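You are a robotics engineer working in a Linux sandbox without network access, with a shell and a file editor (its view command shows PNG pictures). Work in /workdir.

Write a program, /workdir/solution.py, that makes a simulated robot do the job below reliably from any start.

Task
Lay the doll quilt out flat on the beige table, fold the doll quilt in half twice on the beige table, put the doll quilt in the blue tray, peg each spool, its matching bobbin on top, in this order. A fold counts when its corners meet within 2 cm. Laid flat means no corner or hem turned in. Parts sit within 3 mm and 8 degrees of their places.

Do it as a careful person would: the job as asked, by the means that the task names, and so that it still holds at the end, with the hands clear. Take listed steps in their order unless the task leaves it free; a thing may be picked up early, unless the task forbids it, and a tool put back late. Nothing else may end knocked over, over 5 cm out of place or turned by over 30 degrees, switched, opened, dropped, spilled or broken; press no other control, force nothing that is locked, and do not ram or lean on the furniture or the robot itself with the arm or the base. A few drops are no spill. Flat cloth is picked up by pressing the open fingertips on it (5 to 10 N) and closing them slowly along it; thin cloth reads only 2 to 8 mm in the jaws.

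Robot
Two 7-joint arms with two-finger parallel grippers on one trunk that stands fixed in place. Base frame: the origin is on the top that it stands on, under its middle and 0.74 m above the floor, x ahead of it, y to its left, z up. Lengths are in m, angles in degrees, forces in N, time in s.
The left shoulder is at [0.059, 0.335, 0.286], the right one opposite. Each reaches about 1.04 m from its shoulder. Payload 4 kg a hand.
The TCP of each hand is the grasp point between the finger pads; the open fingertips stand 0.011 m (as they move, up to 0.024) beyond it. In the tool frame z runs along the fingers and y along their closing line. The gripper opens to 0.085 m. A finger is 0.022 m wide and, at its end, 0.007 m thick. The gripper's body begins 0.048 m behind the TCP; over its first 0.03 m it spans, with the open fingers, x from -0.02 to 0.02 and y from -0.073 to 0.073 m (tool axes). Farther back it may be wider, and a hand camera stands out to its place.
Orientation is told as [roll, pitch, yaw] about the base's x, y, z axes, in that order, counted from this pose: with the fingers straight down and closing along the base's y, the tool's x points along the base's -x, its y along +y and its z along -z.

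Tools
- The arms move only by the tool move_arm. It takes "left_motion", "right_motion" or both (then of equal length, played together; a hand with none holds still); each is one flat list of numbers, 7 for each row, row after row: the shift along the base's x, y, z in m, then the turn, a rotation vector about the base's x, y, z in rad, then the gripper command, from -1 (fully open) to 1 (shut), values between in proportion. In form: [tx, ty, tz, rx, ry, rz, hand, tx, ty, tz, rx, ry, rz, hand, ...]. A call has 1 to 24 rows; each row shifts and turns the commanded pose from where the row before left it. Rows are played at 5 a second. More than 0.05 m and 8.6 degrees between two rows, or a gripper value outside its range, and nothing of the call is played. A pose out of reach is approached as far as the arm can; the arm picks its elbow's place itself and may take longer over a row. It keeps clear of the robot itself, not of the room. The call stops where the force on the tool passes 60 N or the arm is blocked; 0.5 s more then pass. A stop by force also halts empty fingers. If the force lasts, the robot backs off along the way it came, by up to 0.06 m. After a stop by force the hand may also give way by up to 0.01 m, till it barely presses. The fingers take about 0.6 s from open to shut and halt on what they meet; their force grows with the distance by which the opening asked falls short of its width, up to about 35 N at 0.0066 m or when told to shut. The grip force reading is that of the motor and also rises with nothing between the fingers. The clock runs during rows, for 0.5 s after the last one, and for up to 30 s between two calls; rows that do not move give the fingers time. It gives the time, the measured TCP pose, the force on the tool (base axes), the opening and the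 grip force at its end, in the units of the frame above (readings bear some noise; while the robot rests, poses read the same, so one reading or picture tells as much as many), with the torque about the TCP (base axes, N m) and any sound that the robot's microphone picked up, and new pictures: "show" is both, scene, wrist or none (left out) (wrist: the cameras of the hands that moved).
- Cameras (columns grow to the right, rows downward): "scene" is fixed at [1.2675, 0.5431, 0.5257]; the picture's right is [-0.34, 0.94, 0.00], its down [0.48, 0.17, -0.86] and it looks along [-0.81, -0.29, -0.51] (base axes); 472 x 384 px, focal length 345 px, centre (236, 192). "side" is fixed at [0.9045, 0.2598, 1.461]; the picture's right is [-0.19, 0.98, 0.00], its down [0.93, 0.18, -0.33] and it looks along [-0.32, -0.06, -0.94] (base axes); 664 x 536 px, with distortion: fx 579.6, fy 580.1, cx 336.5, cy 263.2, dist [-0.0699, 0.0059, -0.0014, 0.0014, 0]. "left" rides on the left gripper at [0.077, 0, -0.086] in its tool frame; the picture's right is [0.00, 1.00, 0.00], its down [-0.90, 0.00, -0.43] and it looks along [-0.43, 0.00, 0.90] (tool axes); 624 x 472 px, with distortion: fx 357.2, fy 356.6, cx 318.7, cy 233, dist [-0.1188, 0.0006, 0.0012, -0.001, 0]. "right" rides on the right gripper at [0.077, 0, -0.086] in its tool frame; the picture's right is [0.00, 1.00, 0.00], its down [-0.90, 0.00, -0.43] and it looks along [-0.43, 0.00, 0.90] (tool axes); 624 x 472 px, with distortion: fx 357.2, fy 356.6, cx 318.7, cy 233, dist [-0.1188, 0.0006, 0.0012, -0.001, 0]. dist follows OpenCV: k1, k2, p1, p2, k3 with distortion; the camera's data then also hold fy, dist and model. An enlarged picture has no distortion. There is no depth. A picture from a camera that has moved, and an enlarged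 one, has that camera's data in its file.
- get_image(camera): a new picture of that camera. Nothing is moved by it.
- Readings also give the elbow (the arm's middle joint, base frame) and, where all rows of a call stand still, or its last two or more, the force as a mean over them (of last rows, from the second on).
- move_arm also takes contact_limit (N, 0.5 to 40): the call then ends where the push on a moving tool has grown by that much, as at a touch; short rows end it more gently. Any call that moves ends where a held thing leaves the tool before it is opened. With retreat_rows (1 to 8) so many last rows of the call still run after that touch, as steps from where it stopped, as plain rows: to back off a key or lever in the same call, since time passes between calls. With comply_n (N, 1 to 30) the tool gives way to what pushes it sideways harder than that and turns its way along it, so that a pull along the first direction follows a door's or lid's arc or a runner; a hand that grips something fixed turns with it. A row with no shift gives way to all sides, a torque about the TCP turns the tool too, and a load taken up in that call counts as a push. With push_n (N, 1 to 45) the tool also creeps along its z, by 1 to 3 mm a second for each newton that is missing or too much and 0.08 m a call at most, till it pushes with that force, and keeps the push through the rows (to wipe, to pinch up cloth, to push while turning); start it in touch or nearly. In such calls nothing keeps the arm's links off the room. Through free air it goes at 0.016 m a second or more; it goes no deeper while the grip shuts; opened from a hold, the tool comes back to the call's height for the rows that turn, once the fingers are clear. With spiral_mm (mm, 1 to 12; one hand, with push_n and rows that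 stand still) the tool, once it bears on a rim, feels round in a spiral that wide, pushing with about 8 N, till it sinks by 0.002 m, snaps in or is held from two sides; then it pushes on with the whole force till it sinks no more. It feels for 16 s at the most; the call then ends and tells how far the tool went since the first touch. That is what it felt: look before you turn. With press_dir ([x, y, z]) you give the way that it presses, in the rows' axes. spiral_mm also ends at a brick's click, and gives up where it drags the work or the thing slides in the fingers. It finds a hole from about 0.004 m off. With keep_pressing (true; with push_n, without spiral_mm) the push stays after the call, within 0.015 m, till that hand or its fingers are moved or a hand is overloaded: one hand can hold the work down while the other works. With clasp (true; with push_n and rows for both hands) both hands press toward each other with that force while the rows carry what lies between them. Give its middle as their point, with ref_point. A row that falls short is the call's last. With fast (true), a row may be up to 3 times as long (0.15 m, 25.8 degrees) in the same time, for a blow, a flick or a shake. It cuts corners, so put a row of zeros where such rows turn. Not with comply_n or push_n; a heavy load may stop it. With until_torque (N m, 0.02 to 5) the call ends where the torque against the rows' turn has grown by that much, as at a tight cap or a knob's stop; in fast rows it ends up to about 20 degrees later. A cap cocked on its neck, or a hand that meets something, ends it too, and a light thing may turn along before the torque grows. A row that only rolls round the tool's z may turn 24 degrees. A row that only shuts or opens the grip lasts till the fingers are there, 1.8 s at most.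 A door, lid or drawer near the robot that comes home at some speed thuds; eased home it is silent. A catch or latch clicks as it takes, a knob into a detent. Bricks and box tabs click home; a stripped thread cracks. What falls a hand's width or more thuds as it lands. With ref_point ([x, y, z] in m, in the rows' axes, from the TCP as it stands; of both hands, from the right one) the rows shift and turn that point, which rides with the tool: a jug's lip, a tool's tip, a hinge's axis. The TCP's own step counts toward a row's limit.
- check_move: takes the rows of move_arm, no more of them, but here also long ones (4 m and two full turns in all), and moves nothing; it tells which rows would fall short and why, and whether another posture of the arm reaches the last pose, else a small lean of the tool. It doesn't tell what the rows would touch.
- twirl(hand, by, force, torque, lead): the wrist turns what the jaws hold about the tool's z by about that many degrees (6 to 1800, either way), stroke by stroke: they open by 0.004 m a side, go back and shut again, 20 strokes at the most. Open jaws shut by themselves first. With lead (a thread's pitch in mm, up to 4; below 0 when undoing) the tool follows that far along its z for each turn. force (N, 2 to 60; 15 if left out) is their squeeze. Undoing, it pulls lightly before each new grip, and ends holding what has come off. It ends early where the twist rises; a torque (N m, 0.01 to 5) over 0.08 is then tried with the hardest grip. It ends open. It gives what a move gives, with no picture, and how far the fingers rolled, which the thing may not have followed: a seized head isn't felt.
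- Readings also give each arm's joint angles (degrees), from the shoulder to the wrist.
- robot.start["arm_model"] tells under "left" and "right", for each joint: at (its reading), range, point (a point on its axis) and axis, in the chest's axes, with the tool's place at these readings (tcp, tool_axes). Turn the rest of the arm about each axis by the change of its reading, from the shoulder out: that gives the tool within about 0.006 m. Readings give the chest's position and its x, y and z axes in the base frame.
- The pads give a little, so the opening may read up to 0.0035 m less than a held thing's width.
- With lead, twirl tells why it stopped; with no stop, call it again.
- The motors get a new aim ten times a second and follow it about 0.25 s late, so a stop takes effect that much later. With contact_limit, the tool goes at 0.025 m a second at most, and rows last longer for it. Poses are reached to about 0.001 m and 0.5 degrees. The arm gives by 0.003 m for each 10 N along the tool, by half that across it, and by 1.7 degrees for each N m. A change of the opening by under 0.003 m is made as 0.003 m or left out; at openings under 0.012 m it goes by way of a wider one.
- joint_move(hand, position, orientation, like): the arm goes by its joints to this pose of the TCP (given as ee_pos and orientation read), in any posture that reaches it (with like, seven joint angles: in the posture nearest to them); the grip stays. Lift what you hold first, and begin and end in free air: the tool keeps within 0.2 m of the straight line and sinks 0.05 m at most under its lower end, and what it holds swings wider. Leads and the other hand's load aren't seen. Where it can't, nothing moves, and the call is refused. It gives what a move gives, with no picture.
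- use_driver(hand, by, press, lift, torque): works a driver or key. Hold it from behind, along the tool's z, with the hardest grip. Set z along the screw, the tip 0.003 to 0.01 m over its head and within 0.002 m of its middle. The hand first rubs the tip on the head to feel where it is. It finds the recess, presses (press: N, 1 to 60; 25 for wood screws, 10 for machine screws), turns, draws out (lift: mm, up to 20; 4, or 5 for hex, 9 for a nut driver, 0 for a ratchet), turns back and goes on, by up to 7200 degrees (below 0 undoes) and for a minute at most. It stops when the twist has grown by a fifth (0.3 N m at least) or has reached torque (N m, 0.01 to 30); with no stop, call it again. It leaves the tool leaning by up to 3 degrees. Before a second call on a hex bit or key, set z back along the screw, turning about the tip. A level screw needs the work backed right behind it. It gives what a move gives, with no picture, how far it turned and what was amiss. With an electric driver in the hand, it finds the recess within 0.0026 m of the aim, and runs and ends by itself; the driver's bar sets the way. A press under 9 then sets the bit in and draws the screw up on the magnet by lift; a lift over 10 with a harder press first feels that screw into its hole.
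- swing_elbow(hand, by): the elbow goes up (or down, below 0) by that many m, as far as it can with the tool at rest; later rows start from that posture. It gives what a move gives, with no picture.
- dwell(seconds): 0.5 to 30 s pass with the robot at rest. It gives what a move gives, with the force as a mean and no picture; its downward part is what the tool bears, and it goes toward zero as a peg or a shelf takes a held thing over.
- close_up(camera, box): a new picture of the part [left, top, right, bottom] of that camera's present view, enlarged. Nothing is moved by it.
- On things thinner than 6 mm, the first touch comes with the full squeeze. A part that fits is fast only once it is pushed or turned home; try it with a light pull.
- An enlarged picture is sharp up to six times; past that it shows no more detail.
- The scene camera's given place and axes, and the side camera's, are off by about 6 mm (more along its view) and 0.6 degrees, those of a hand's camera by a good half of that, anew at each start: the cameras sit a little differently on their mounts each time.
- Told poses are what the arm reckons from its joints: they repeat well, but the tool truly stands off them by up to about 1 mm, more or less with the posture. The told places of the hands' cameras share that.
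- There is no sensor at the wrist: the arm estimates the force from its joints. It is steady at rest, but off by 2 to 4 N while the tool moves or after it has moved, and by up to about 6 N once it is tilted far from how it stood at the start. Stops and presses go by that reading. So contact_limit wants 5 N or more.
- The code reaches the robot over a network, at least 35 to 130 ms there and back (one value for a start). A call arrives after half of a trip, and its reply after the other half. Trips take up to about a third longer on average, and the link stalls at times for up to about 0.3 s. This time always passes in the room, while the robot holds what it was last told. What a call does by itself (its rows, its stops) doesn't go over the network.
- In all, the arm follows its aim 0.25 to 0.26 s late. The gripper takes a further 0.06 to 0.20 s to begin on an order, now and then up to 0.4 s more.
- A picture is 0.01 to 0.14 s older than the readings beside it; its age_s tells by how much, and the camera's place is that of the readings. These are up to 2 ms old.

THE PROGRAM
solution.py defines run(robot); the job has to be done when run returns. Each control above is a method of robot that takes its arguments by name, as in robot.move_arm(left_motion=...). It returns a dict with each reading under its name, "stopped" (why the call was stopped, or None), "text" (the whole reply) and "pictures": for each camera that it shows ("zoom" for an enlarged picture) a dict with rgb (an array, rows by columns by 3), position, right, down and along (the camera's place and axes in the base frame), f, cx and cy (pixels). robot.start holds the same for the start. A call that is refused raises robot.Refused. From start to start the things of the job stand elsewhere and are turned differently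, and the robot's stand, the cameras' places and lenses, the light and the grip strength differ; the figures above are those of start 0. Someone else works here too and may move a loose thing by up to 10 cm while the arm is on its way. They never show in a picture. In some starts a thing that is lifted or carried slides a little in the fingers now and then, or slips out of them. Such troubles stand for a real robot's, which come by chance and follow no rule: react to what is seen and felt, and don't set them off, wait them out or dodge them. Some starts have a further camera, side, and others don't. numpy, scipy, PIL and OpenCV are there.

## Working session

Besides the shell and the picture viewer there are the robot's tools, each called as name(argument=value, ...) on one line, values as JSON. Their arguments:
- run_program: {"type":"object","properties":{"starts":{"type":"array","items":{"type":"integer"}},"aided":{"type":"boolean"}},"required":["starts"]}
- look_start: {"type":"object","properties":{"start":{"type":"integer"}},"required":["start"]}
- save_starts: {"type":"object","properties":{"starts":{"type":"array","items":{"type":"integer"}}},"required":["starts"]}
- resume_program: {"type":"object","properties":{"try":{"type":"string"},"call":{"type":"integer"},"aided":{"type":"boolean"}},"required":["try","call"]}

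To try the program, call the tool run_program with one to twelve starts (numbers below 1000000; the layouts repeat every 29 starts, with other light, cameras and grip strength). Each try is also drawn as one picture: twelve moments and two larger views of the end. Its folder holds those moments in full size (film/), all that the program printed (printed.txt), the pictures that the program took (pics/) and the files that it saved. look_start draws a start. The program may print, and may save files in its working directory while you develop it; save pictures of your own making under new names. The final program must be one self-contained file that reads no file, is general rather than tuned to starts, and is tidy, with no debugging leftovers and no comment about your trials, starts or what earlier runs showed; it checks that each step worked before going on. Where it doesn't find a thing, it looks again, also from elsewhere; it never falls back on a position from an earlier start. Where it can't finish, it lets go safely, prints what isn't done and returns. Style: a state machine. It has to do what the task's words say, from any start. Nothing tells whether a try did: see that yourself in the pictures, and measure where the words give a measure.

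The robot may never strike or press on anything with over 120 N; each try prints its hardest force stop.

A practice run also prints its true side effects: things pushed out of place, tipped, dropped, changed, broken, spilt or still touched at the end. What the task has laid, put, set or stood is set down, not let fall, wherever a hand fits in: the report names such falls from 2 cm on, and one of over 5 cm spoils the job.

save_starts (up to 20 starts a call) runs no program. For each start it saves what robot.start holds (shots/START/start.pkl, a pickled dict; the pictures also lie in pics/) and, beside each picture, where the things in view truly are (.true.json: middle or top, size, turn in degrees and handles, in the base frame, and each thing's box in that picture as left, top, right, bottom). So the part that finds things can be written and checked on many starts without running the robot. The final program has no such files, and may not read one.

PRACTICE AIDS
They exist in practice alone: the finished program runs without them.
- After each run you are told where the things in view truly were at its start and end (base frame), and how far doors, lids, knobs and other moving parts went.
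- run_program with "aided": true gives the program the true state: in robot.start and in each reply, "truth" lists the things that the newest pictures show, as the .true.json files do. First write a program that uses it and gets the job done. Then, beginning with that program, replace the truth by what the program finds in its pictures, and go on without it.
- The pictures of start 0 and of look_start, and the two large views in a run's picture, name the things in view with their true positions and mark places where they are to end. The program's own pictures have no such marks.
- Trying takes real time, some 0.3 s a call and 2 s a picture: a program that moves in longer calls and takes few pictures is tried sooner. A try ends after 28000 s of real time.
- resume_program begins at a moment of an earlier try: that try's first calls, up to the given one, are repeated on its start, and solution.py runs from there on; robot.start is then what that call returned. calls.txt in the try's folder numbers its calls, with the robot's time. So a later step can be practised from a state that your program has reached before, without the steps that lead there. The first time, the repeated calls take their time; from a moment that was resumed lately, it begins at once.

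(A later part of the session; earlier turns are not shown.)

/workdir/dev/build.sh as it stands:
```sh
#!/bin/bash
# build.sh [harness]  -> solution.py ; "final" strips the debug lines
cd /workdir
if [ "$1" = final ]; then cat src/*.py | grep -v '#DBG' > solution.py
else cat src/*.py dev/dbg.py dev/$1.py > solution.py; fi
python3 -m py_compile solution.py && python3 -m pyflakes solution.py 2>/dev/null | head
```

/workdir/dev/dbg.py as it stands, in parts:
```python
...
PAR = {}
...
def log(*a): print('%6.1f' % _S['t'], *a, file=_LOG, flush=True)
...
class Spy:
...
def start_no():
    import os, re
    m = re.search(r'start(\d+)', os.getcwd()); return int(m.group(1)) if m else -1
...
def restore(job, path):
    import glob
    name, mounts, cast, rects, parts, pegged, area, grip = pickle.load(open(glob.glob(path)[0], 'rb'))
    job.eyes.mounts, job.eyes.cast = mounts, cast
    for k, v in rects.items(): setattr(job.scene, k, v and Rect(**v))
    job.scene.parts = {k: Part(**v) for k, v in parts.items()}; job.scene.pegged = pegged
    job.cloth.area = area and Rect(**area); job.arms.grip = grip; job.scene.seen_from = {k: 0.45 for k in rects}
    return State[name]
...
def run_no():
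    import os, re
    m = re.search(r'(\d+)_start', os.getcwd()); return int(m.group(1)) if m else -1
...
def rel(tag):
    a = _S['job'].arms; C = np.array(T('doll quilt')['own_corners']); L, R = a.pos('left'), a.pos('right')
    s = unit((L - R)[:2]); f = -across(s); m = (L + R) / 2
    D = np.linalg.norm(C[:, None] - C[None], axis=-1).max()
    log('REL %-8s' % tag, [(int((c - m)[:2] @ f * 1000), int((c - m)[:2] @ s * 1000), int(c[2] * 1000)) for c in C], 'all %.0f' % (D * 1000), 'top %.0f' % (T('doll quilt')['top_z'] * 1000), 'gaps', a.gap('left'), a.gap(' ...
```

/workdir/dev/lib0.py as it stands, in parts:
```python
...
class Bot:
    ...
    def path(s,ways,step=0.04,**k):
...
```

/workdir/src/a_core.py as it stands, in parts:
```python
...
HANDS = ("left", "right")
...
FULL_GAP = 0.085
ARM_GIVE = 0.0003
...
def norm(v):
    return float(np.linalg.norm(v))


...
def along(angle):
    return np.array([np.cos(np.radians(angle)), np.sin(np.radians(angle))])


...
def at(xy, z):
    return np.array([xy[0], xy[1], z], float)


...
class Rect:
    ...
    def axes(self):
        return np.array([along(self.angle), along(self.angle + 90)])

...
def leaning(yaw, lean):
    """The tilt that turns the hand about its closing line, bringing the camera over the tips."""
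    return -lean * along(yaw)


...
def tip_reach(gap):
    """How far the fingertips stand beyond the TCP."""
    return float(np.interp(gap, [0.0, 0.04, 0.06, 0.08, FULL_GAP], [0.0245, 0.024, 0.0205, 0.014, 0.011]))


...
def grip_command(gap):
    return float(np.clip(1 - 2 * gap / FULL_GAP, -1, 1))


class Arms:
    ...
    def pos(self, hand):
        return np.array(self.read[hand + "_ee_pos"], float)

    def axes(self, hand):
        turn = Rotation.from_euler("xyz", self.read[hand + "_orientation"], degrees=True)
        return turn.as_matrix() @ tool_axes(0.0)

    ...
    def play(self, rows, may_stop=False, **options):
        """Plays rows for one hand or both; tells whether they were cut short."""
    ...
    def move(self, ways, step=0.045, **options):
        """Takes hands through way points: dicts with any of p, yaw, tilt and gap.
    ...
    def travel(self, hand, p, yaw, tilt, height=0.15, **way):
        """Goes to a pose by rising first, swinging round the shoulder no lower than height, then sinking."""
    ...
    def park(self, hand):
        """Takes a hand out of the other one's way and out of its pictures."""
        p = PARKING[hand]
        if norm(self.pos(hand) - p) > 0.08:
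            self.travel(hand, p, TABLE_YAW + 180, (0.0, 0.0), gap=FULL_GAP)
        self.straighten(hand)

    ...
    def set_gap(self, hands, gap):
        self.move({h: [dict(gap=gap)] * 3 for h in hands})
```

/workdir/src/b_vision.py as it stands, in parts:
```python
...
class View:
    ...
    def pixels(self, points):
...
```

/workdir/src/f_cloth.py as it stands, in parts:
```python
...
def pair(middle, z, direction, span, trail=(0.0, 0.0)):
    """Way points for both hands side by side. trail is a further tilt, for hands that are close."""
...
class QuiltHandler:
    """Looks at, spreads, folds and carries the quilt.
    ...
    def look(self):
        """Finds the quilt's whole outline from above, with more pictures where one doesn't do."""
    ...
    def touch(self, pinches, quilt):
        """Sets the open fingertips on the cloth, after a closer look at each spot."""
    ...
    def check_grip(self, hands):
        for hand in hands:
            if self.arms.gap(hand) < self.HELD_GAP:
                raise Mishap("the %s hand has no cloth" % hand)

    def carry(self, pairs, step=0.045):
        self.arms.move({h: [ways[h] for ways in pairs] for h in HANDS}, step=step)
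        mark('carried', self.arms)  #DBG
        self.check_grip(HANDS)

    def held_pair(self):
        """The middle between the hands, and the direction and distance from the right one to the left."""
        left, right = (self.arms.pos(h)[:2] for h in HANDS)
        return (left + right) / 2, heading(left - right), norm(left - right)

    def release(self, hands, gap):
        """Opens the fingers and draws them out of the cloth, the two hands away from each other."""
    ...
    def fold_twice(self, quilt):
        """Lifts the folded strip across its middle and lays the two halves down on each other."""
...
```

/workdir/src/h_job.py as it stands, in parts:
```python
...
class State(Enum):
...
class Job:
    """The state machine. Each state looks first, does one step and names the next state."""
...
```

View /tmp/m.png

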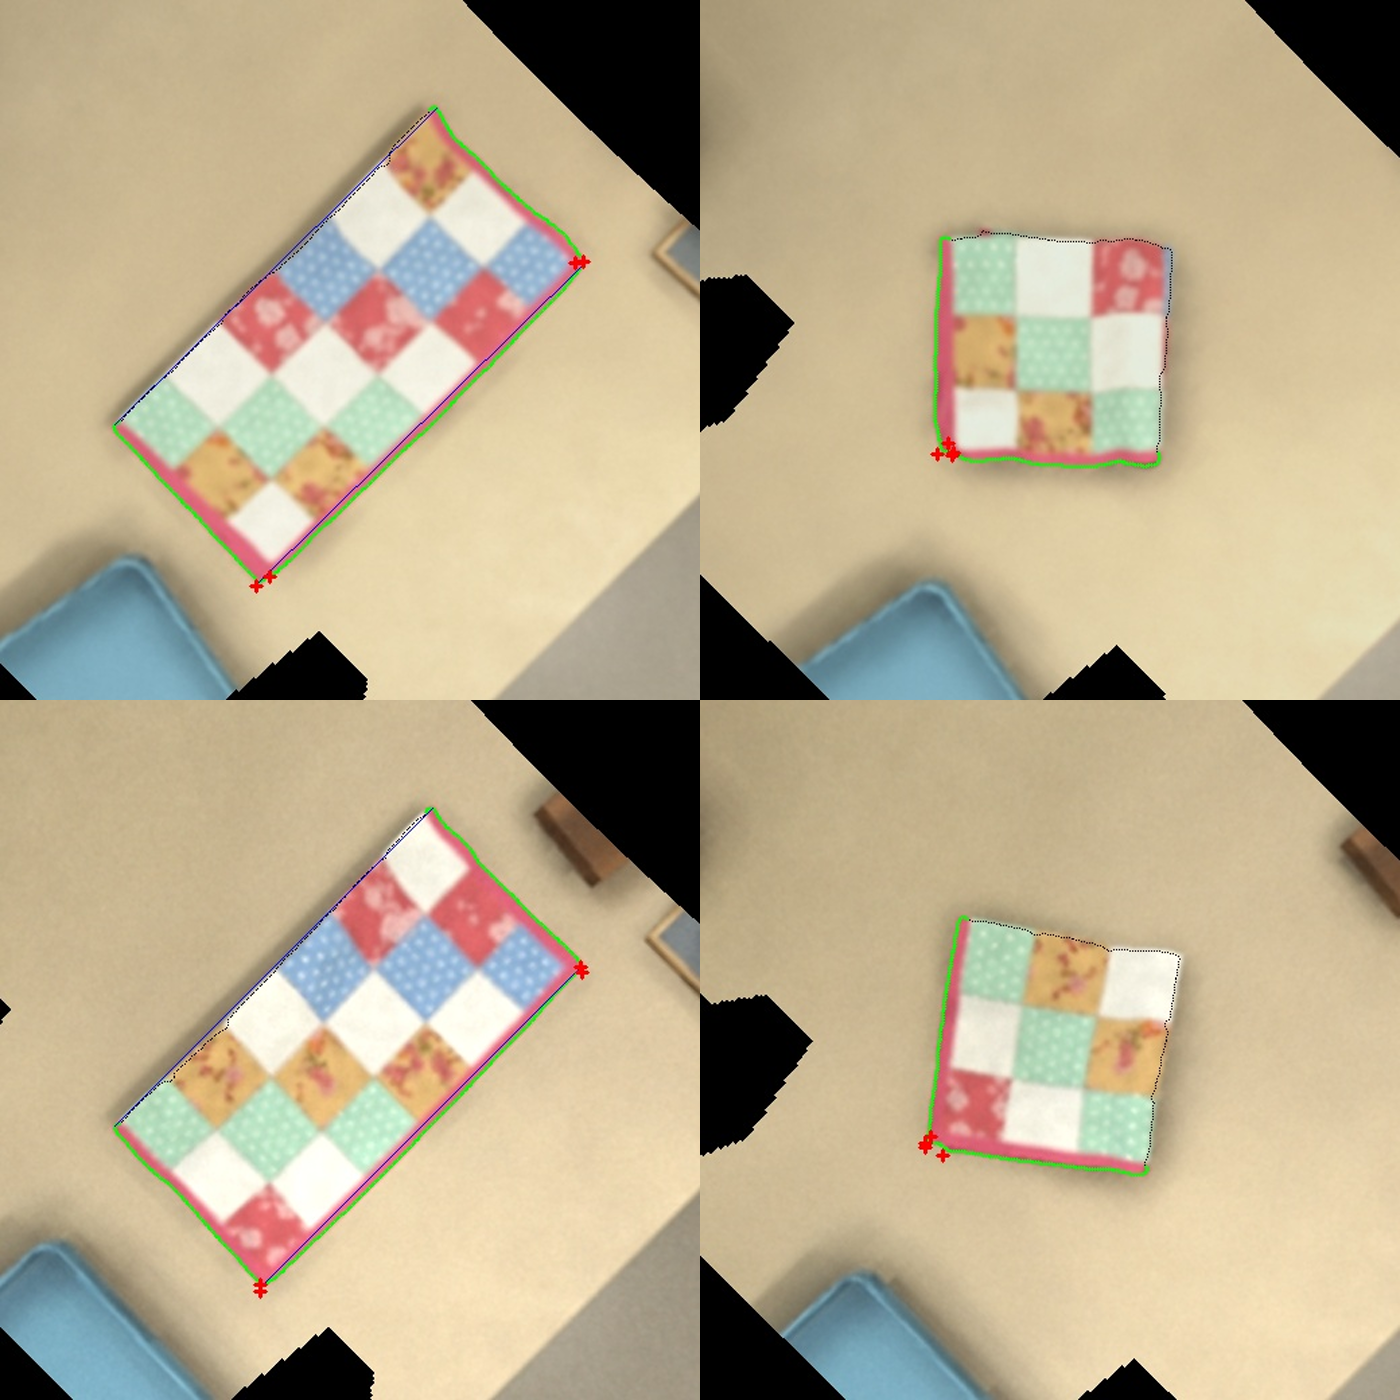

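```bash
cd /workdir; cat >> dev/dbg.py <<'E'
def zoom(tag, hand, p, half=0.03):
    job = _S['job']; v = _S.get('zv' + hand)
    if v is None or norm(v.tcp - job.arms.pos(hand)) > 0.01: v = _S['zv' + hand] = job.eyes.look(hand)
    c = v.pixels(np.array(p)); w = half / norm(p - v.origin) * v.focal[0]
    im = job.robot._r.close_up(camera=hand, box=[int(max(c[0] - w, 0)), int(max(c[1] - w * 0.75, 0)), int(min(c[0] + w, 623)), int(min(c[1] + w * 0.75, 471))])['pictures']['zoom']['rgb']
    _S['snaps'] = _S.get('snaps', 0) + 1; cv2.imwrite('s%02d_%s.jpg' % (_S['snaps'], tag), im[..., ::-1])
def resume(robot, name):
    job = _S['job'] = Job(Spy(robot)); _S['state'] = State.FOLD_TWICE
    run, call = name.split('@'); return job, restore(job, '/workdir/runs/%s/state_%03d.pkl' % (run, int(call)))
AFTER1 = {18: '053_start18@75', 23: '053_start23@88', 4: '053_start4@107', 5: '053_start5@107', 13: '053_start13@108', 7: '053_start7@125', 6: '053_start6@152', 3: '053_start3@155', 9: '053_start9@173'}
E
cat > dev/x7.py <<'E'

def gather(self, pinches, quilt, press, lead=0):
    arms = self.arms
    self.touch(pinches, quilt)
    ways = {h: [] for h in pinches}
    for hand, pinch in pinches.items():
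        start = arms.pos(hand)
        for closed, share in zip((0, 0, 0, 0.04, 0.08, 0.13, 0.19, 0.26, 0.34, 0.43, 0.53, 0.64, 0.76, 0.88, 1, 1, 1), [1] * 13 + [0.7] + [0.3] * 3):
            gap = pinch.width * (1 - closed)
            longer = (tip_reach(gap) - tip_reach(pinch.width)) * arms.axes(hand)[:, 2]
            ways[hand].append(dict(p=start + at(closed * np.array(pinch.shift), -share * press * ARM_GIVE) - longer, gap=gap))
    done = 0
    for upto in (3, 5, 7, 9, 10, 11, 12, 13, 14, 17):
        arms.move({h: w[done:upto] for h, w in ways.items()}); done = upto
        zoom('g', 'right', at(pinches['right'].xy, 0.012), 0.075); rel('g%d' % upto); log('F', arms.read['left_ft_force'], arms.read['right_ft_force'])
    self.check_grip(pinches)
QuiltHandler.gather = gather
def run(robot):
    job, st = resume(robot, AFTER1[start_no()]); cloth = job.cloth
    PAR.update(o2=0.005)
    try:
        q = cloth.look(); cloth.fold_twice(q); q = cloth.look()
    except Exception: log(traceback.format_exc())
E
dev/build.sh x7; cat dev/mont.py
```

```text
import sys,cv2,numpy as np
def mont(ims,cols,w,h,labels=None):
    rows=(len(ims)+cols-1)//cols
    M=np.zeros((rows*h,cols*w,3),np.uint8)
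    for i,im in enumerate(ims):
        s=min(w/im.shape[1],h/im.shape[0])
        im=cv2.resize(im,None,fx=s,fy=s,interpolation=cv2.INTER_AREA if s<1 else cv2.INTER_CUBIC)[:h,:w].copy()
        if labels: cv2.putText(im,str(labels[i]),(3,16),0,0.55,(0,0,255),2)
        M[(i//cols)*h:(i//cols)*h+im.shape[0],(i%cols)*w:(i%cols)*w+im.shape[1]]=im
    return M
if __name__=='__main__':
    out,cols,w,h=sys.argv[1],int(sys.argv[2]),int(sys.argv[3]),int(sys.argv[4])
    import os
    if os.path.exists(out): os.remove(out)
    fs=[f for f in sys.argv[5:] if os.path.exists(f)]
    cv2.imwrite(out,mont([cv2.imread(f) for f in fs],cols,w,h,[f.replace('shots/','').replace('/pics/',' ').replace('.png','')[-24:] for f in fs]))
```

resume_program(try="053_start23", call=88, aided=true)

```text
start 23: the program ran to its end; ended at 207 s after 31 calls; force stops 0; side effects: dq top is still touched; picture: runs/054_start23/film.png
truly, at the start (base frame, m): doll quilt middle [0.528, 0.452, 0.019], its own corners [[0.562, 0.46, 0.001], [0.578, 0.383, 0.001], [0.394, 0.448, 0.001], [0.484, 0.609, 0.001]], 31% lying open; beige table top [0.172, 0.082, 0.0], turned 45.0 degrees; basket top [0.254, -0.142, 0.004], turned 28.0 degrees; peg stand middle [0.678, 0.351, 0.042], turned 36.0 degrees; teal quilting spool middle [0.473, 0.231, 0.022], turned -85.0 degrees; teal bobbin middle [0.759, 0.156, 0.01], turned 28.0 degrees; orange quilting spool middle [0.789, 0.306, 0.03], turned 41.0 degrees; orange bobbin middle [0.793, 0.238, 0.014], turned 41.0 degrees; blue tray middle [0.254, -0.142, 0.02], turned 28.0 degrees
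truly, at the end (base frame, m): doll quilt middle [0.24, 0.193, 0.113], its own corners [[0.218, 0.118, 0.05], [0.233, 0.114, 0.032], [0.222, 0.135, 0.016], [0.218, 0.15, 0.016]], 8% lying open; beige table top [0.172, 0.082, 0.0], turned 45.0 degrees; basket top [0.254, -0.142, 0.004], turned 28.0 degrees; peg stand middle [0.678, 0.351, 0.042], turned 36.0 degrees; teal quilting spool middle [0.72, 0.249, 0.03], turned -79.0 degrees; teal bobbin middle [0.759, 0.156, 0.01], turned 28.0 degrees; orange quilting spool middle [0.789, 0.306, 0.03], turned 41.0 degrees; orange bobbin middle [0.793, 0.238, 0.014], turned 41.0 degrees; blue tray middle [0.254, -0.142, 0.02], turned 28.0 degrees
```

```bash
cd /workdir; cut -c1-200 runs/054_start23/log.txt; python3 dev/mont.py /tmp/m.png 3 520 390 runs/054_start23/s*.jpg
```

```text
 179.6 mount right [0.0027 0.0009 0.0033]
 179.6    pic v001_right
 179.6 quilt area 0.490 flat False box [0.3359 0.1688] 45.1 hem 0.68 Q [(268, -288, 4), (602, -292, 1), (602, -288, 1), (267, -288, 1)] open 0.49 top 0.012 pair 4 all 336
 186.0    pic v002_left
 186.0 drift [ 0.0018 -0.0004] 0.02
 186.0    pic v003_right
 186.0 drift [ 0.0014 -0.0016] 0.03
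 189.2 REL touch    [(-163, -75, 4), (170, -76, 1), (171, -73, 1), (-164, -75, 1)] all 336 top 12 gaps 0.0853 0.0853
 189.2    touch gaps [0.0853, 0.0853] Fz [1.6, 3.4] Q [(268, -288, 4), (602, -292, 1), (602, -288, 1), (267, -288, 1)] open 0.49 top 0.012 pair 4 all 336
 190.3    pic v004_right
 190.3 REL g3       [(-163, -73, 4), (169, -77, 1), (170, -74, 1), (-165, -73, 1)] all 336 top 12 gaps 0.086 0.0857
 190.3 F [-1.5, 0.1, 16.5] [-0.8, -0.9, 12.4]
 192.1 REL g5       [(-156, -61, 4), (165, -63, 1), (165, -60, 1), (-158, -62, 1)] all 324 top 31 gaps 0.0823 0.0775
 192.1 F [2.9, -1.0, 9.2] [-1.8, -0.8, 20.8]
 193.1 REL g7       [(-144, -65, 3), (161, -62, 1), (161, -60, 1), (-150, -63, 1)] all 312 top 33 gaps 0.0704 0.0717
 193.1 F [2.5, -0.6, 5.9] [-0.7, 1.7, 24.2]
 194.7 REL g9       [(-121, -82, 3), (130, -84, 1), (131, -81, 1), (-129, -79, 2)] all 261 top 31 gaps 0.0592 0.0619
 194.7 F [1.6, -1.2, 5.1] [1.6, 2.0, 13.6]
 196.0 REL g10      [(-119, -79, 3), (130, -81, 1), (131, -78, 1), (-129, -77, 2)] all 261 top 31 gaps 0.0517 0.053
 196.0 F [-0.3, -0.5, 7.7] [-0.7, 0.1, 9.5]
 197.3 REL g11      [(-119, -76, 4), (127, -82, 1), (128, -80, 1), (-132, -72, 2)] all 261 top 31 gaps 0.0425 0.0432
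 197.3 F [1.0, -1.3, 7.6] [-1.0, -1.6, 8.9]
 198.7 REL g12      [(-119, -74, 4), (127, -80, 1), (128, -78, 1), (-133, -68, 2)] all 263 top 32 gaps 0.0343 0.0337
 198.7 F [-1.2, -1.0, 16.1] [-0.8, -2.5, 11.7]
 200.1    pic v005_right
 200.1 REL g13      [(-118, -69, 4), (128, -77, 1), (128, -75, 1), (-134, -61, 2)] all 263 top 32 gaps 0.0235 0.0224
 200.1 F [-0.7, 0.2, 27.9] [-0.5, -2.9, 18.3]
 201.5 REL g14      [(-121, -65, 4), (128, -78, 1), (129, -75, 1), (-137, -57, 2)] all 268 top 33 gaps 0.0112 0.0129
 201.5 F [-1.5, -0.5, 37.5] [2.4, 0.6, 22.5]
 203.2 REL g17      [(-118, -69, 4), (133, -72, 1), (134, -70, 1), (-133, -61, 2)] all 268 top 33 gaps 0.0037 0.0105
 203.2 F [2.1, 0.0, 41.2] [4.1, 2.1, 23.6]
 206.8    SHORT right [0.2504 0.1139 0.1908] [  0.258   0.118   0.21   85.    -34.141  11.345] [57.9, 40.9, 20.2, 83.5, -44.1, 84.5, -119.8] time_s: 206.8
left_ee_pos: [0.2624, 0.2526, 0.1916]
left_orientation: [35.5, 7.0, 87.2]
left_ft_force: [1.9, -6.5, -1.4]
left_moment: [0.31, 0.27, -0.09]
left_finger_gap: 0.0031
left_finger_force: 10.2
left_joint angles: [4.0, 24.3, -5.4, 112.4, -7.6, 78.4, 89.3]
left_elbow: [0.233, 0.3231, 0.67]
right_ee_pos: [0.2504, 0.1139, 0.1908]
right_orientation: [36.8, -7.6, 82.3]
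right_ft_force: [1.6, 4.6
 206.8 Traceback (most recent call last):
  File "solution.py", line 1935, in run
    q = cloth.look(); cloth.fold_twice(q); q = cloth.look()
                      ~~~~~~~~~~~~~~~~^^^
  File "solution.py", line 1283, in fold_twice
    self.lay_packet(self.area.centre - 0.03 * U + 0.02 * V, PACKET_YAW,
    ~~~~~~~~~~~~~~~^^^^^^^^^^^^^^^^^^^^^^^^^^^^^^^^^^^^^^^^^^^^^^^^^^^^
                    ((-0.14, 0.21, 35), (-0.09, 0.15, 35), (0.0, 0.065, 35), (0.025, 0.04, 35), (0.04, 0.03, 35)))
                    ^^^^^^^^^^^^^^^^^^^^^^^^^^^^^^^^^^^^^^^^^^^^^^^^^^^^^^^^^^^^^^^^^^^^^^^^^^^^^^^^^^^^^^^^^^^^^^
  File "solution.py", line 1267, in lay_packet
    self.carry([pair(middle, 0.05, direction, span), pair(middle, high, direction, span)]
    ~~~~~~~~~~^^^^^^^^^^^^^^^^^^^^^^^^^^^^^^^^^^^^^^^^^^^^^^^^^^^^^^^^^^^^^^^^^^^^^^^^^^^
               + [pair(middle + t * (goal + ahead * forward - middle), high, turned, span, -t * lean * along(turned - 90)) for t, turned in turns]
               ^^^^^^^^^^^^^^^^^^^^^^^^^^^^^^^^^^^^^^^^^^^^^^^^^^^^^^^^^^^^^^^^^^^^^^^^^^^^^^^^^^^^^^^^^^^^^^^^^^^^^^^^^^^^^^^^^^^^^^^^^^^^^^^^^^^
               + [pair(goal + ahead * forward, high, angle, span, -lean * forward)], step=0.04)
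               ^^^^^^^^^^^^^^^^^^^^^^^^^^^^^^^^^^^^^^^^^^^^^^^^^^^^^^^^^^^^^^^^^^^^^^^^^^^^^^^^
  File "solution.py", line 1068, in carry
    self.arms.move({h: [ways[h] for ways in pairs] for h in HANDS}, step=step)
    ~~~~~~~~~~~~~~^^^^^^^^^^^^^^^^^^^^^^^^^^^^^^^^^^^^^^^^^^^^^^^^^^^^^^^^^^^^
  File "solution.py", line 250, in move
    raise Mishap("the %s hand falls short" % hand)
<run_path>.Mishap: the right hand falls short
```

View /tmp/m.png

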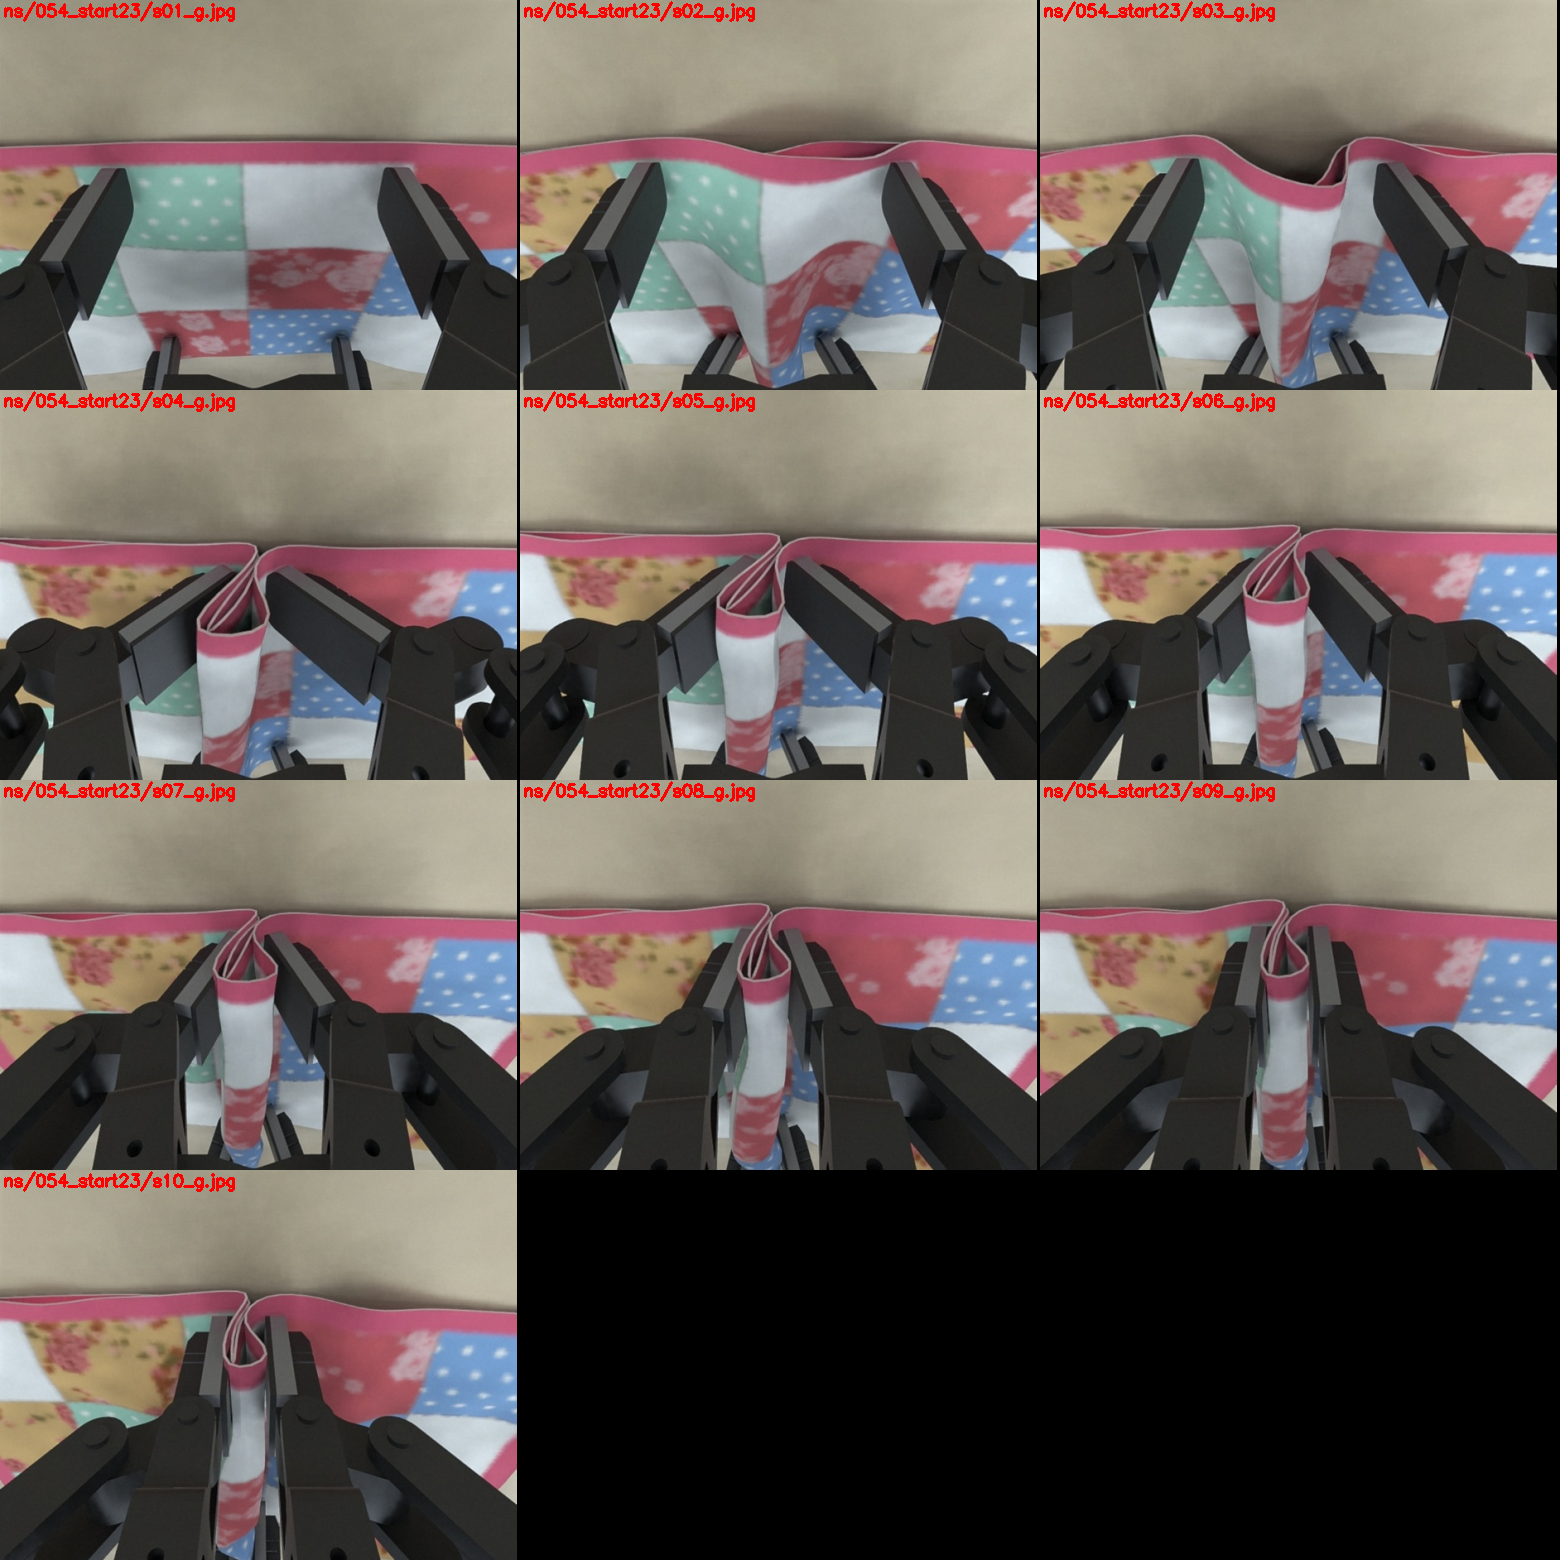

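```bash
cd /workdir; cat > dev/x7.py <<'E'

def gather(self, pinches, quilt, press, lead=0):
    arms = self.arms
    self.touch(pinches, quilt)
    w = pinches['right'].width
    for closed in (0, 0.06, 0.14, 0.25, 0.4, 0.55, 0.7, 0.85, 1):
        arms.play({h: [[0, 0, 0, 0, 0, 0, grip_command(w * (1 - closed))]] * 2 for h in HANDS}, push_n=press)
        zoom('g', 'right', at(pinches['right'].xy, 0.012), 0.075); rel('g%.2f' % closed); log('F', arms.read['left_ft_force'], arms.read['right_ft_force'])
    self.check_grip(pinches)
QuiltHandler.gather = gather
CFG = {55: dict(w2=0.085, push2=7), 56: dict(w2=0.05, push2=7)}
def run(robot):
    job, st = resume(robot, AFTER1[start_no()]); cloth = job.cloth
    PAR.update(o2=0.003, **CFG[run_no()])
    try:
        q = cloth.look(); cloth.fold_twice(q); q = cloth.look()
    except Exception: log(traceback.format_exc())
E
dev/build.sh x7
```

```text
(no output)
```

resume_program(try="053_start23", call=88, aided=true)

```text
start 23: the program ran to its end; ended at 226 s after 35 calls; force stops 0; side effects: none; picture: runs/055_start23/film.png
truly, at the start (base frame, m): doll quilt middle [0.528, 0.452, 0.019], its own corners [[0.562, 0.46, 0.001], [0.578, 0.383, 0.001], [0.394, 0.448, 0.001], [0.484, 0.609, 0.001]], 31% lying open; beige table top [0.172, 0.082, 0.0], turned 45.0 degrees; basket top [0.254, -0.142, 0.004], turned 28.0 degrees; peg stand middle [0.678, 0.351, 0.042], turned 36.0 degrees; teal quilting spool middle [0.473, 0.231, 0.022], turned -85.0 degrees; teal bobbin middle [0.759, 0.156, 0.01], turned 28.0 degrees; orange quilting spool middle [0.789, 0.306, 0.03], turned 41.0 degrees; orange bobbin middle [0.793, 0.238, 0.014], turned 41.0 degrees; blue tray middle [0.254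, -0.142, 0.02], turned 28.0 degrees
truly, at the end (base frame, m): doll quilt middle [0.378, 0.176, 0.005], its own corners [[0.288, 0.107, 0.007], [0.313, 0.103, 0.001], [0.296, 0.102, 0.001], [0.288, 0.109, 0.002]], 26% lying open; beige table top [0.172, 0.082, 0.0], turned 45.0 degrees; basket top [0.254, -0.142, 0.004], turned 28.0 degrees; peg stand middle [0.678, 0.351, 0.042], turned 36.0 degrees; teal quilting spool middle [0.72, 0.249, 0.03], turned -79.0 degrees; teal bobbin middle [0.759, 0.156, 0.01], turned 28.0 degrees; orange quilting spool middle [0.789, 0.306, 0.03], turned 41.0 degrees; orange bobbin middle [0.793, 0.238, 0.014], turned 41.0 degrees
```

resume_program(try="053_start23", call=88, aided=true)

```text
start 23: the program ran to its end; ended at 220 s after 34 calls; force stops 0; side effects: none; picture: runs/056_start23/film.png
truly, at the start (base frame, m): doll quilt middle [0.528, 0.452, 0.019], its own corners [[0.562, 0.46, 0.001], [0.578, 0.383, 0.001], [0.394, 0.448, 0.001], [0.484, 0.609, 0.001]], 31% lying open; beige table top [0.172, 0.082, 0.0], turned 45.0 degrees; basket top [0.254, -0.142, 0.004], turned 28.0 degrees; peg stand middle [0.678, 0.351, 0.042], turned 36.0 degrees; teal quilting spool middle [0.473, 0.231, 0.022], turned -85.0 degrees; teal bobbin middle [0.759, 0.156, 0.01], turned 28.0 degrees; orange quilting spool middle [0.789, 0.306, 0.03], turned 41.0 degrees; orange bobbin middle [0.793, 0.238, 0.014], turned 41.0 degrees; blue tray middle [0.254, -0.142, 0.02], turned 28.0 degrees
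truly, at the end (base frame, m): doll quilt middle [0.36, 0.186, 0.005], its own corners [[0.298, 0.085, 0.005], [0.307, 0.092, 0.001], [0.242, 0.17, 0.001], [0.242, 0.164, 0.001]], 31% lying open; beige table top [0.172, 0.082, 0.0], turned 45.0 degrees; basket top [0.254, -0.142, 0.004], turned 28.0 degrees; peg stand middle [0.678, 0.351, 0.042], turned 36.0 degrees; teal quilting spool middle [0.72, 0.249, 0.03], turned -79.0 degrees; teal bobbin middle [0.759, 0.156, 0.01], turned 28.0 degrees; orange quilting spool middle [0.789, 0.306, 0.03], turned 41.0 degrees; orange bobbin middle [0.793, 0.238, 0.014], turned 41.0 degrees
```

```bash
cd /workdir; for r in 055 056; do grep -E "REL|Error|Mishap" runs/${r}_start23/log.txt | cut -c1-200; done; python3 dev/mont.py /tmp/m.png 5 340 255 runs/055_start23/s*.jpg runs/055_start23/q*.jpg runs/056_start23/s*.jpg 
```

```text
 189.1 REL touch    [(-164, -75, 4), (169, -75, 1), (169, -72, 1), (-166, -75, 1)] all 336 top 12 gaps 0.0853 0.0853
 190.1 REL g0.00    [(-164, -75, 4), (168, -76, 1), (169, -72, 1), (-166, -75, 1)] all 336 top 12 gaps 0.0853 0.0853
 191.3 REL g0.06    [(-162, -75, 4), (165, -79, 1), (167, -74, 1), (-163, -75, 1)] all 331 top 13 gaps 0.0792 0.0789
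 192.6 REL g0.14    [(-158, -75, 4), (163, -78, 1), (164, -75, 1), (-160, -74, 1)] all 325 top 15 gaps 0.0721 0.0724
 194.5 REL g0.25    [(-154, -72, 4), (158, -78, 1), (158, -74, 1), (-155, -72, 1)] all 315 top 23 gaps 0.0629 0.0632
 196.1 REL g0.40    [(-148, -75, 4), (152, -80, 1), (152, -77, 1), (-150, -75, 1)] all 303 top 28 gaps 0.0507 0.0503
 197.5 REL g0.55    [(-142, -75, 4), (144, -80, 1), (144, -77, 1), (-143, -75, 1)] all 289 top 31 gaps 0.0377 0.0384
 199.1 REL g0.70    [(-134, -74, 4), (140, -78, 1), (139, -76, 1), (-136, -75, 1)] all 277 top 32 gaps 0.0252 0.0248
 200.5 REL g0.85    [(-128, -75, 4), (133, -80, 1), (133, -77, 1), (-132, -75, 1)] all 267 top 33 gaps 0.0129 0.0105
 206.3 REL g1.00    [(-128, -74, 4), (131, -78, 1), (133, -76, 1), (-132, -74, 1)] all 266 top 35 gaps 0.0027 0.0037
 209.9 REL carried  [(-37, -73, 61), (-15, -68, 54), (-30, -76, 56), (-32, -73, 53)] all 24 top 214 gaps 0.0027 0.0037
 212.6 REL carried  [(-146, -76, 8), (-123, -77, 1), (-139, -80, 2), (-149, -74, 3)] all 26 top 36 gaps 0.0027 0.0037
 217.3 REL released [(-148, -74, 7), (-123, -76, 1), (-140, -79, 1), (-148, -72, 2)] all 26 top 29 gaps 0.0347 0.0357
 188.8 REL touch    [(-164, -76, 4), (169, -74, 1), (169, -71, 1), (-165, -76, 1)] all 336 top 13 gaps 0.0503 0.0503
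 189.7 REL g0.00    [(-164, -75, 4), (168, -75, 1), (169, -72, 1), (-166, -75, 1)] all 336 top 12 gaps 0.0503 0.0503
 191.0 REL g0.06    [(-164, -75, 4), (167, -77, 1), (168, -73, 1), (-166, -74, 1)] all 335 top 13 gaps 0.0469 0.0469
 192.2 REL g0.14    [(-160, -76, 4), (166, -78, 1), (166, -73, 1), (-163, -74, 1)] all 330 top 13 gaps 0.0425 0.0422
 193.6 REL g0.25    [(-158, -76, 4), (162, -79, 1), (162, -75, 1), (-160, -75, 1)] all 323 top 15 gaps 0.0367 0.0364
 195.0 REL g0.40    [(-154, -75, 4), (158, -79, 1), (157, -75, 1), (-157, -75, 1)] all 315 top 20 gaps 0.0272 0.0289
 196.3 REL g0.55    [(-151, -75, 3), (152, -80, 1), (153, -76, 1), (-155, -74, 1)] all 309 top 22 gaps 0.0218 0.0211
 198.6 REL g0.70    [(-136, -84, 4), (151, -76, 1), (153, -72, 1), (-153, -73, 2)] all 307 top 22 gaps 0.0129 0.015
 199.9 REL g0.85    [(-135, -85, 3), (147, -81, 1), (148, -77, 1), (-154, -72, 2)] all 303 top 23 gaps 0.0065 0.0061
 201.1 REL g1.00    [(-126, -93, 3), (146, -82, 1), (148, -77, 1), (-151, -74, 2)] all 300 top 23 gaps 0.0027 0.002
 204.7 REL carried  [(-44, -88, 59), (-20, -68, 37), (0, -14, 1), (-20, -17, 1)] all 104 top 202 gaps 0.0027 0.002
 207.5 REL carried  [(-146, -91, 4), (-138, -83, 1), (-203, -7, 1), (-204, -12, 1)] all 102 top 28 gaps 0.0027 0.002
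 211.4 REL released [(-136, -96, 5), (-128, -88, 1), (-200, -16, 1), (-199, -22, 1)] all 102 top 29 gaps 0.0347 0.0347
```

View /tmp/m.png

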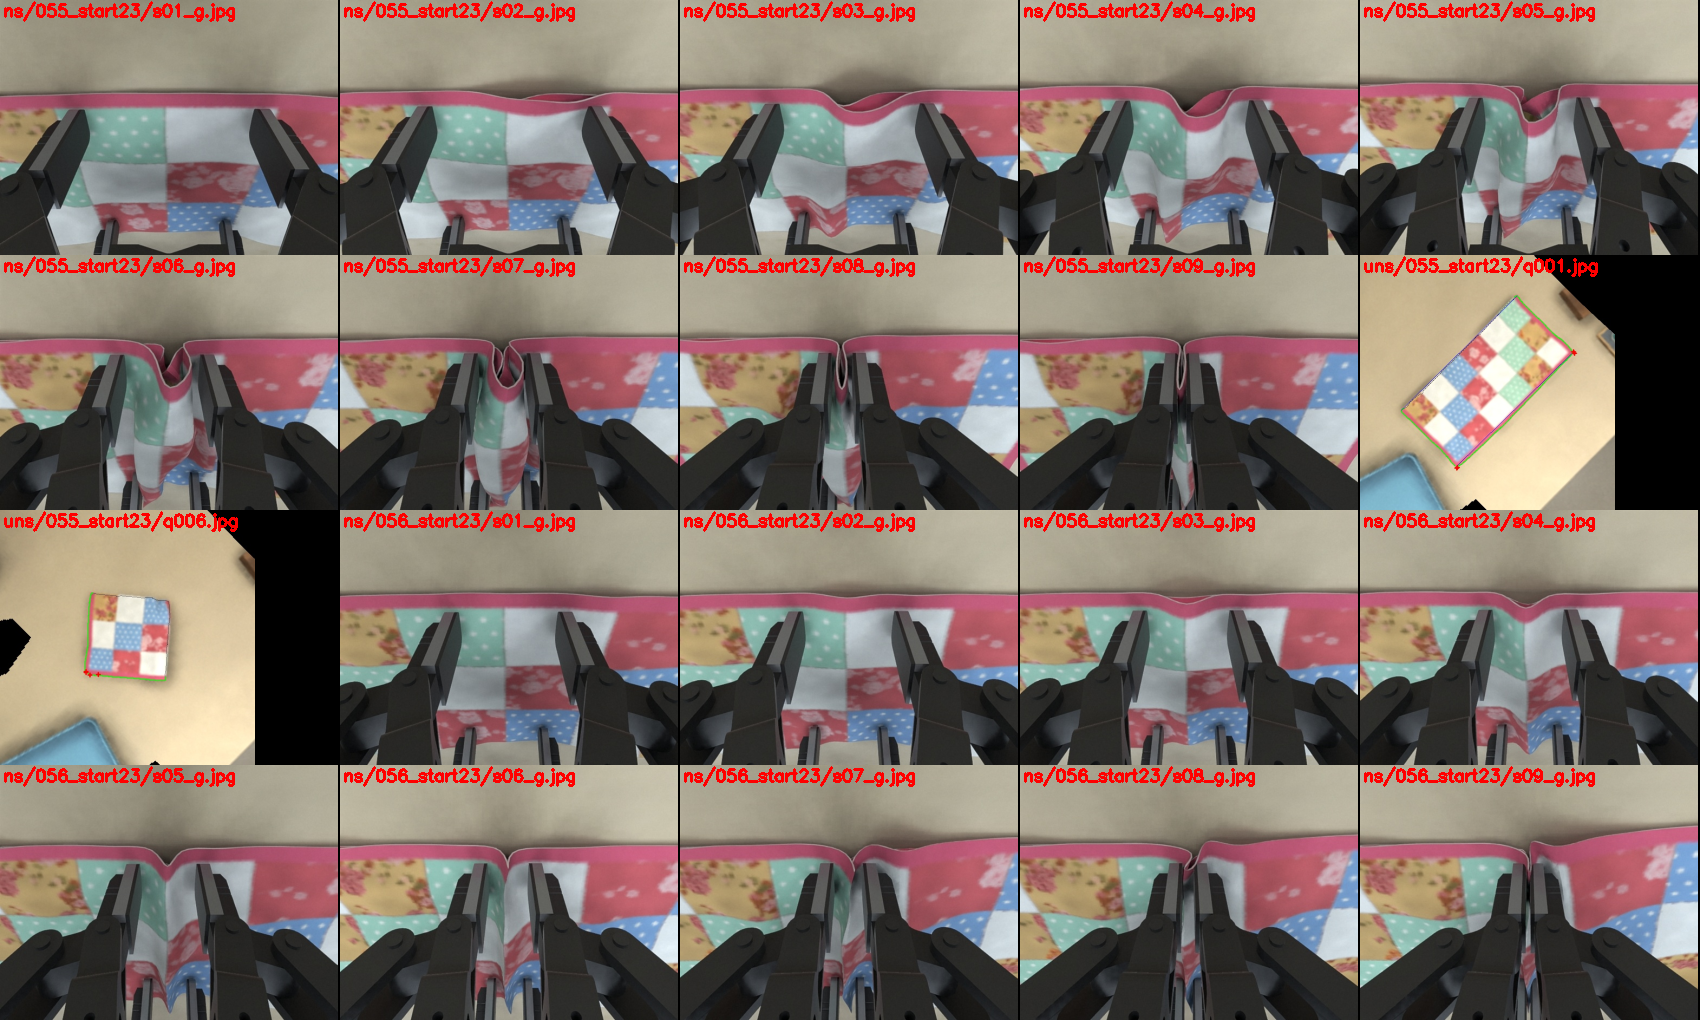

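```bash
cd /workdir; cat > dev/x7.py <<'E'

def gather(self, pinches, quilt, press, lead=0):
    arms = self.arms
    self.touch(pinches, quilt)
    w = pinches['right'].width
    for part in PAR.get('steps', ((0.06, 0.06, 0.14, 0.14), (0.25, 0.25, 0.4, 0.4), (0.55, 0.55, 0.7, 0.7), (0.85, 0.85), (1, 1))):
        arms.play({h: [[0, 0, 0, 0, 0, 0, grip_command(w * (1 - closed))] for closed in part] for h in HANDS}, push_n=press)
        rel('g%.2f' % part[-1])
    self.check_grip(pinches)
QuiltHandler.gather = gather
def profile(tag, nose, direction):
    job = _S['job']; arms = job.arms; forward = along(direction - 90)
    p = at(nose - 0.05 * forward - 0.075 * along(direction), 0.01)
    yaw = direction; tilt = leaning(yaw, -25)
    arms.travel('right', at(p[:2] - 0.03 * along(direction), 0.09), yaw, tilt, gap=FULL_GAP); zoom(tag, 'right', p, 0.08)
def lay(self, goal, angle, path):
    arms = self.arms
    middle, direction, span = self.held_pair()
    span += PAR.get('st', 0.004)
    forward = along(angle - 90)
    ahead, high, lean = path[0]
    turns = [(t, direction + t * (angle - direction)) for t in (1 / 3, 2 / 3)]
    self.carry([pair(middle, 0.05, direction, span), pair(middle, high, direction, span)])
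    zoom('up', 'right', arms.pos('right') - [0, 0, 0.03], 0.07)
    self.carry([pair(middle + t * (goal + ahead * forward - middle), high, turned, span, -t * lean * along(turned - 90)) for t, turned in turns]
               + [pair(goal + ahead * forward, high, angle, span, -lean * forward)], step=0.04)
    zoom('lean', 'right', arms.pos('right') - [0, 0, 0.03], 0.07)
    self.carry([pair(goal + d * forward, z, angle, span, -lean * forward) for d, z, lean in path[1:]], step=0.03)
    p = at(arms.pos('right')[:2] - 0.03 * forward - 0.015 * along(angle), 0.01)
    zoom('laid', 'right', p, 0.07)
    arms.set_gap(HANDS, 0.035); zoom('open', 'right', p, 0.07); rel('open')
    nose = self.held_pair()[0]
    self.release(HANDS, 0.035)
    self.arms.park('left'); profile('side', nose, angle)
    self.scene.quilt = None
QuiltHandler.lay_packet = lambda self, goal, angle, path: lay(self, goal, angle, PAR.get('path', path))
CFG = {57: dict(), 58: dict(path=((-0.10, 0.21, 35), (-0.07, 0.15, 40), (0.0, 0.065, 55), (0.025, 0.045, 55), (0.04, 0.035, 55)))}
def run(robot):
    job, st = resume(robot, AFTER1[start_no()]); cloth = job.cloth
    PAR.update(o2=0.003, w2=0.085, push2=7); PAR.update(CFG[run_no()])
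    try:
        q = cloth.look(); cloth.fold_twice(q)
    except Exception: log(traceback.format_exc())
E
dev/build.sh x7
```

```text
(no output)
```

resume_program(try="053_start23", call=88, aided=true)

```text
start 23: the program ran to its end; ended at 222 s after 30 calls; force stops 0; side effects: none; picture: runs/057_start23/film.png
truly, at the start (base frame, m): doll quilt middle [0.528, 0.452, 0.019], its own corners [[0.562, 0.46, 0.001], [0.578, 0.383, 0.001], [0.394, 0.448, 0.001], [0.484, 0.609, 0.001]], 31% lying open; beige table top [0.172, 0.082, 0.0], turned 45.0 degrees; basket top [0.254, -0.142, 0.004], turned 28.0 degrees; peg stand middle [0.678, 0.351, 0.042], turned 36.0 degrees; teal quilting spool middle [0.473, 0.231, 0.022], turned -85.0 degrees; teal bobbin middle [0.759, 0.156, 0.01], turned 28.0 degrees; orange quilting spool middle [0.789, 0.306, 0.03], turned 41.0 degrees; orange bobbin middle [0.793, 0.238, 0.014], turned 41.0 degrees; blue tray middle [0.254, -0.142, 0.02], turned 28.0 degrees
truly, at the end (base frame, m): doll quilt middle [0.383, 0.178, 0.009], its own corners [[0.293, 0.108, 0.004], [0.316, 0.109, 0.001], [0.301, 0.109, 0.002], [0.295, 0.139, 0.002]], 25% lying open; beige table top [0.172, 0.082, 0.0], turned 45.0 degrees; basket top [0.254, -0.142, 0.004], turned 28.0 degrees; peg stand middle [0.678, 0.351, 0.042], turned 36.0 degrees; teal quilting spool middle [0.72, 0.249, 0.03], turned -79.0 degrees; teal bobbin middle [0.759, 0.156, 0.01], turned 28.0 degrees; orange quilting spool middle [0.789, 0.306, 0.03], turned 41.0 degrees; orange bobbin middle [0.793, 0.238, 0.014], turned 41.0 degrees; blue tray middle [0.254, -0.142, 0.02], turned 28.0 degrees
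```

resume_program(try="053_start23", call=88, aided=true)

```text
start 23: the program ran to its end; ended at 215 s after 27 calls; force stops 0; side effects: dq top is still touched; picture: runs/058_start23/film.png
truly, at the start (base frame, m): doll quilt middle [0.528, 0.452, 0.019], its own corners [[0.562, 0.46, 0.001], [0.578, 0.383, 0.001], [0.394, 0.448, 0.001], [0.484, 0.609, 0.001]], 31% lying open; beige table top [0.172, 0.082, 0.0], turned 45.0 degrees; basket top [0.254, -0.142, 0.004], turned 28.0 degrees; peg stand middle [0.678, 0.351, 0.042], turned 36.0 degrees; teal quilting spool middle [0.473, 0.231, 0.022], turned -85.0 degrees; teal bobbin middle [0.759, 0.156, 0.01], turned 28.0 degrees; orange quilting spool middle [0.789, 0.306, 0.03], turned 41.0 degrees; orange bobbin middle [0.793, 0.238, 0.014], turned 41.0 degrees; blue tray middle [0.254, -0.142, 0.02], turned 28.0 degrees
truly, at the end (base frame, m): doll quilt middle [0.377, 0.173, 0.007], its own corners [[0.309, 0.085, 0.013], [0.308, 0.12, 0.001], [0.289, 0.112, 0.006], [0.287, 0.103, 0.011]], 27% lying open; beige table top [0.172, 0.082, 0.0], turned 45.0 degrees; basket top [0.254, -0.142, 0.004], turned 28.0 degrees; peg stand middle [0.678, 0.351, 0.042], turned 36.0 degrees; teal quilting spool middle [0.72, 0.249, 0.03], turned -79.0 degrees; teal bobbin middle [0.759, 0.156, 0.01], turned 28.0 degrees; orange quilting spool middle [0.789, 0.306, 0.03], turned 41.0 degrees; orange bobbin middle [0.793, 0.238, 0.014], turned 41.0 degrees; blue tray middle [0.254, -0.142, 0.02], turned 28.0 degrees; peg stand parts board middle [0.792, 0.273, 0.004], turned 41.0 degrees
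```

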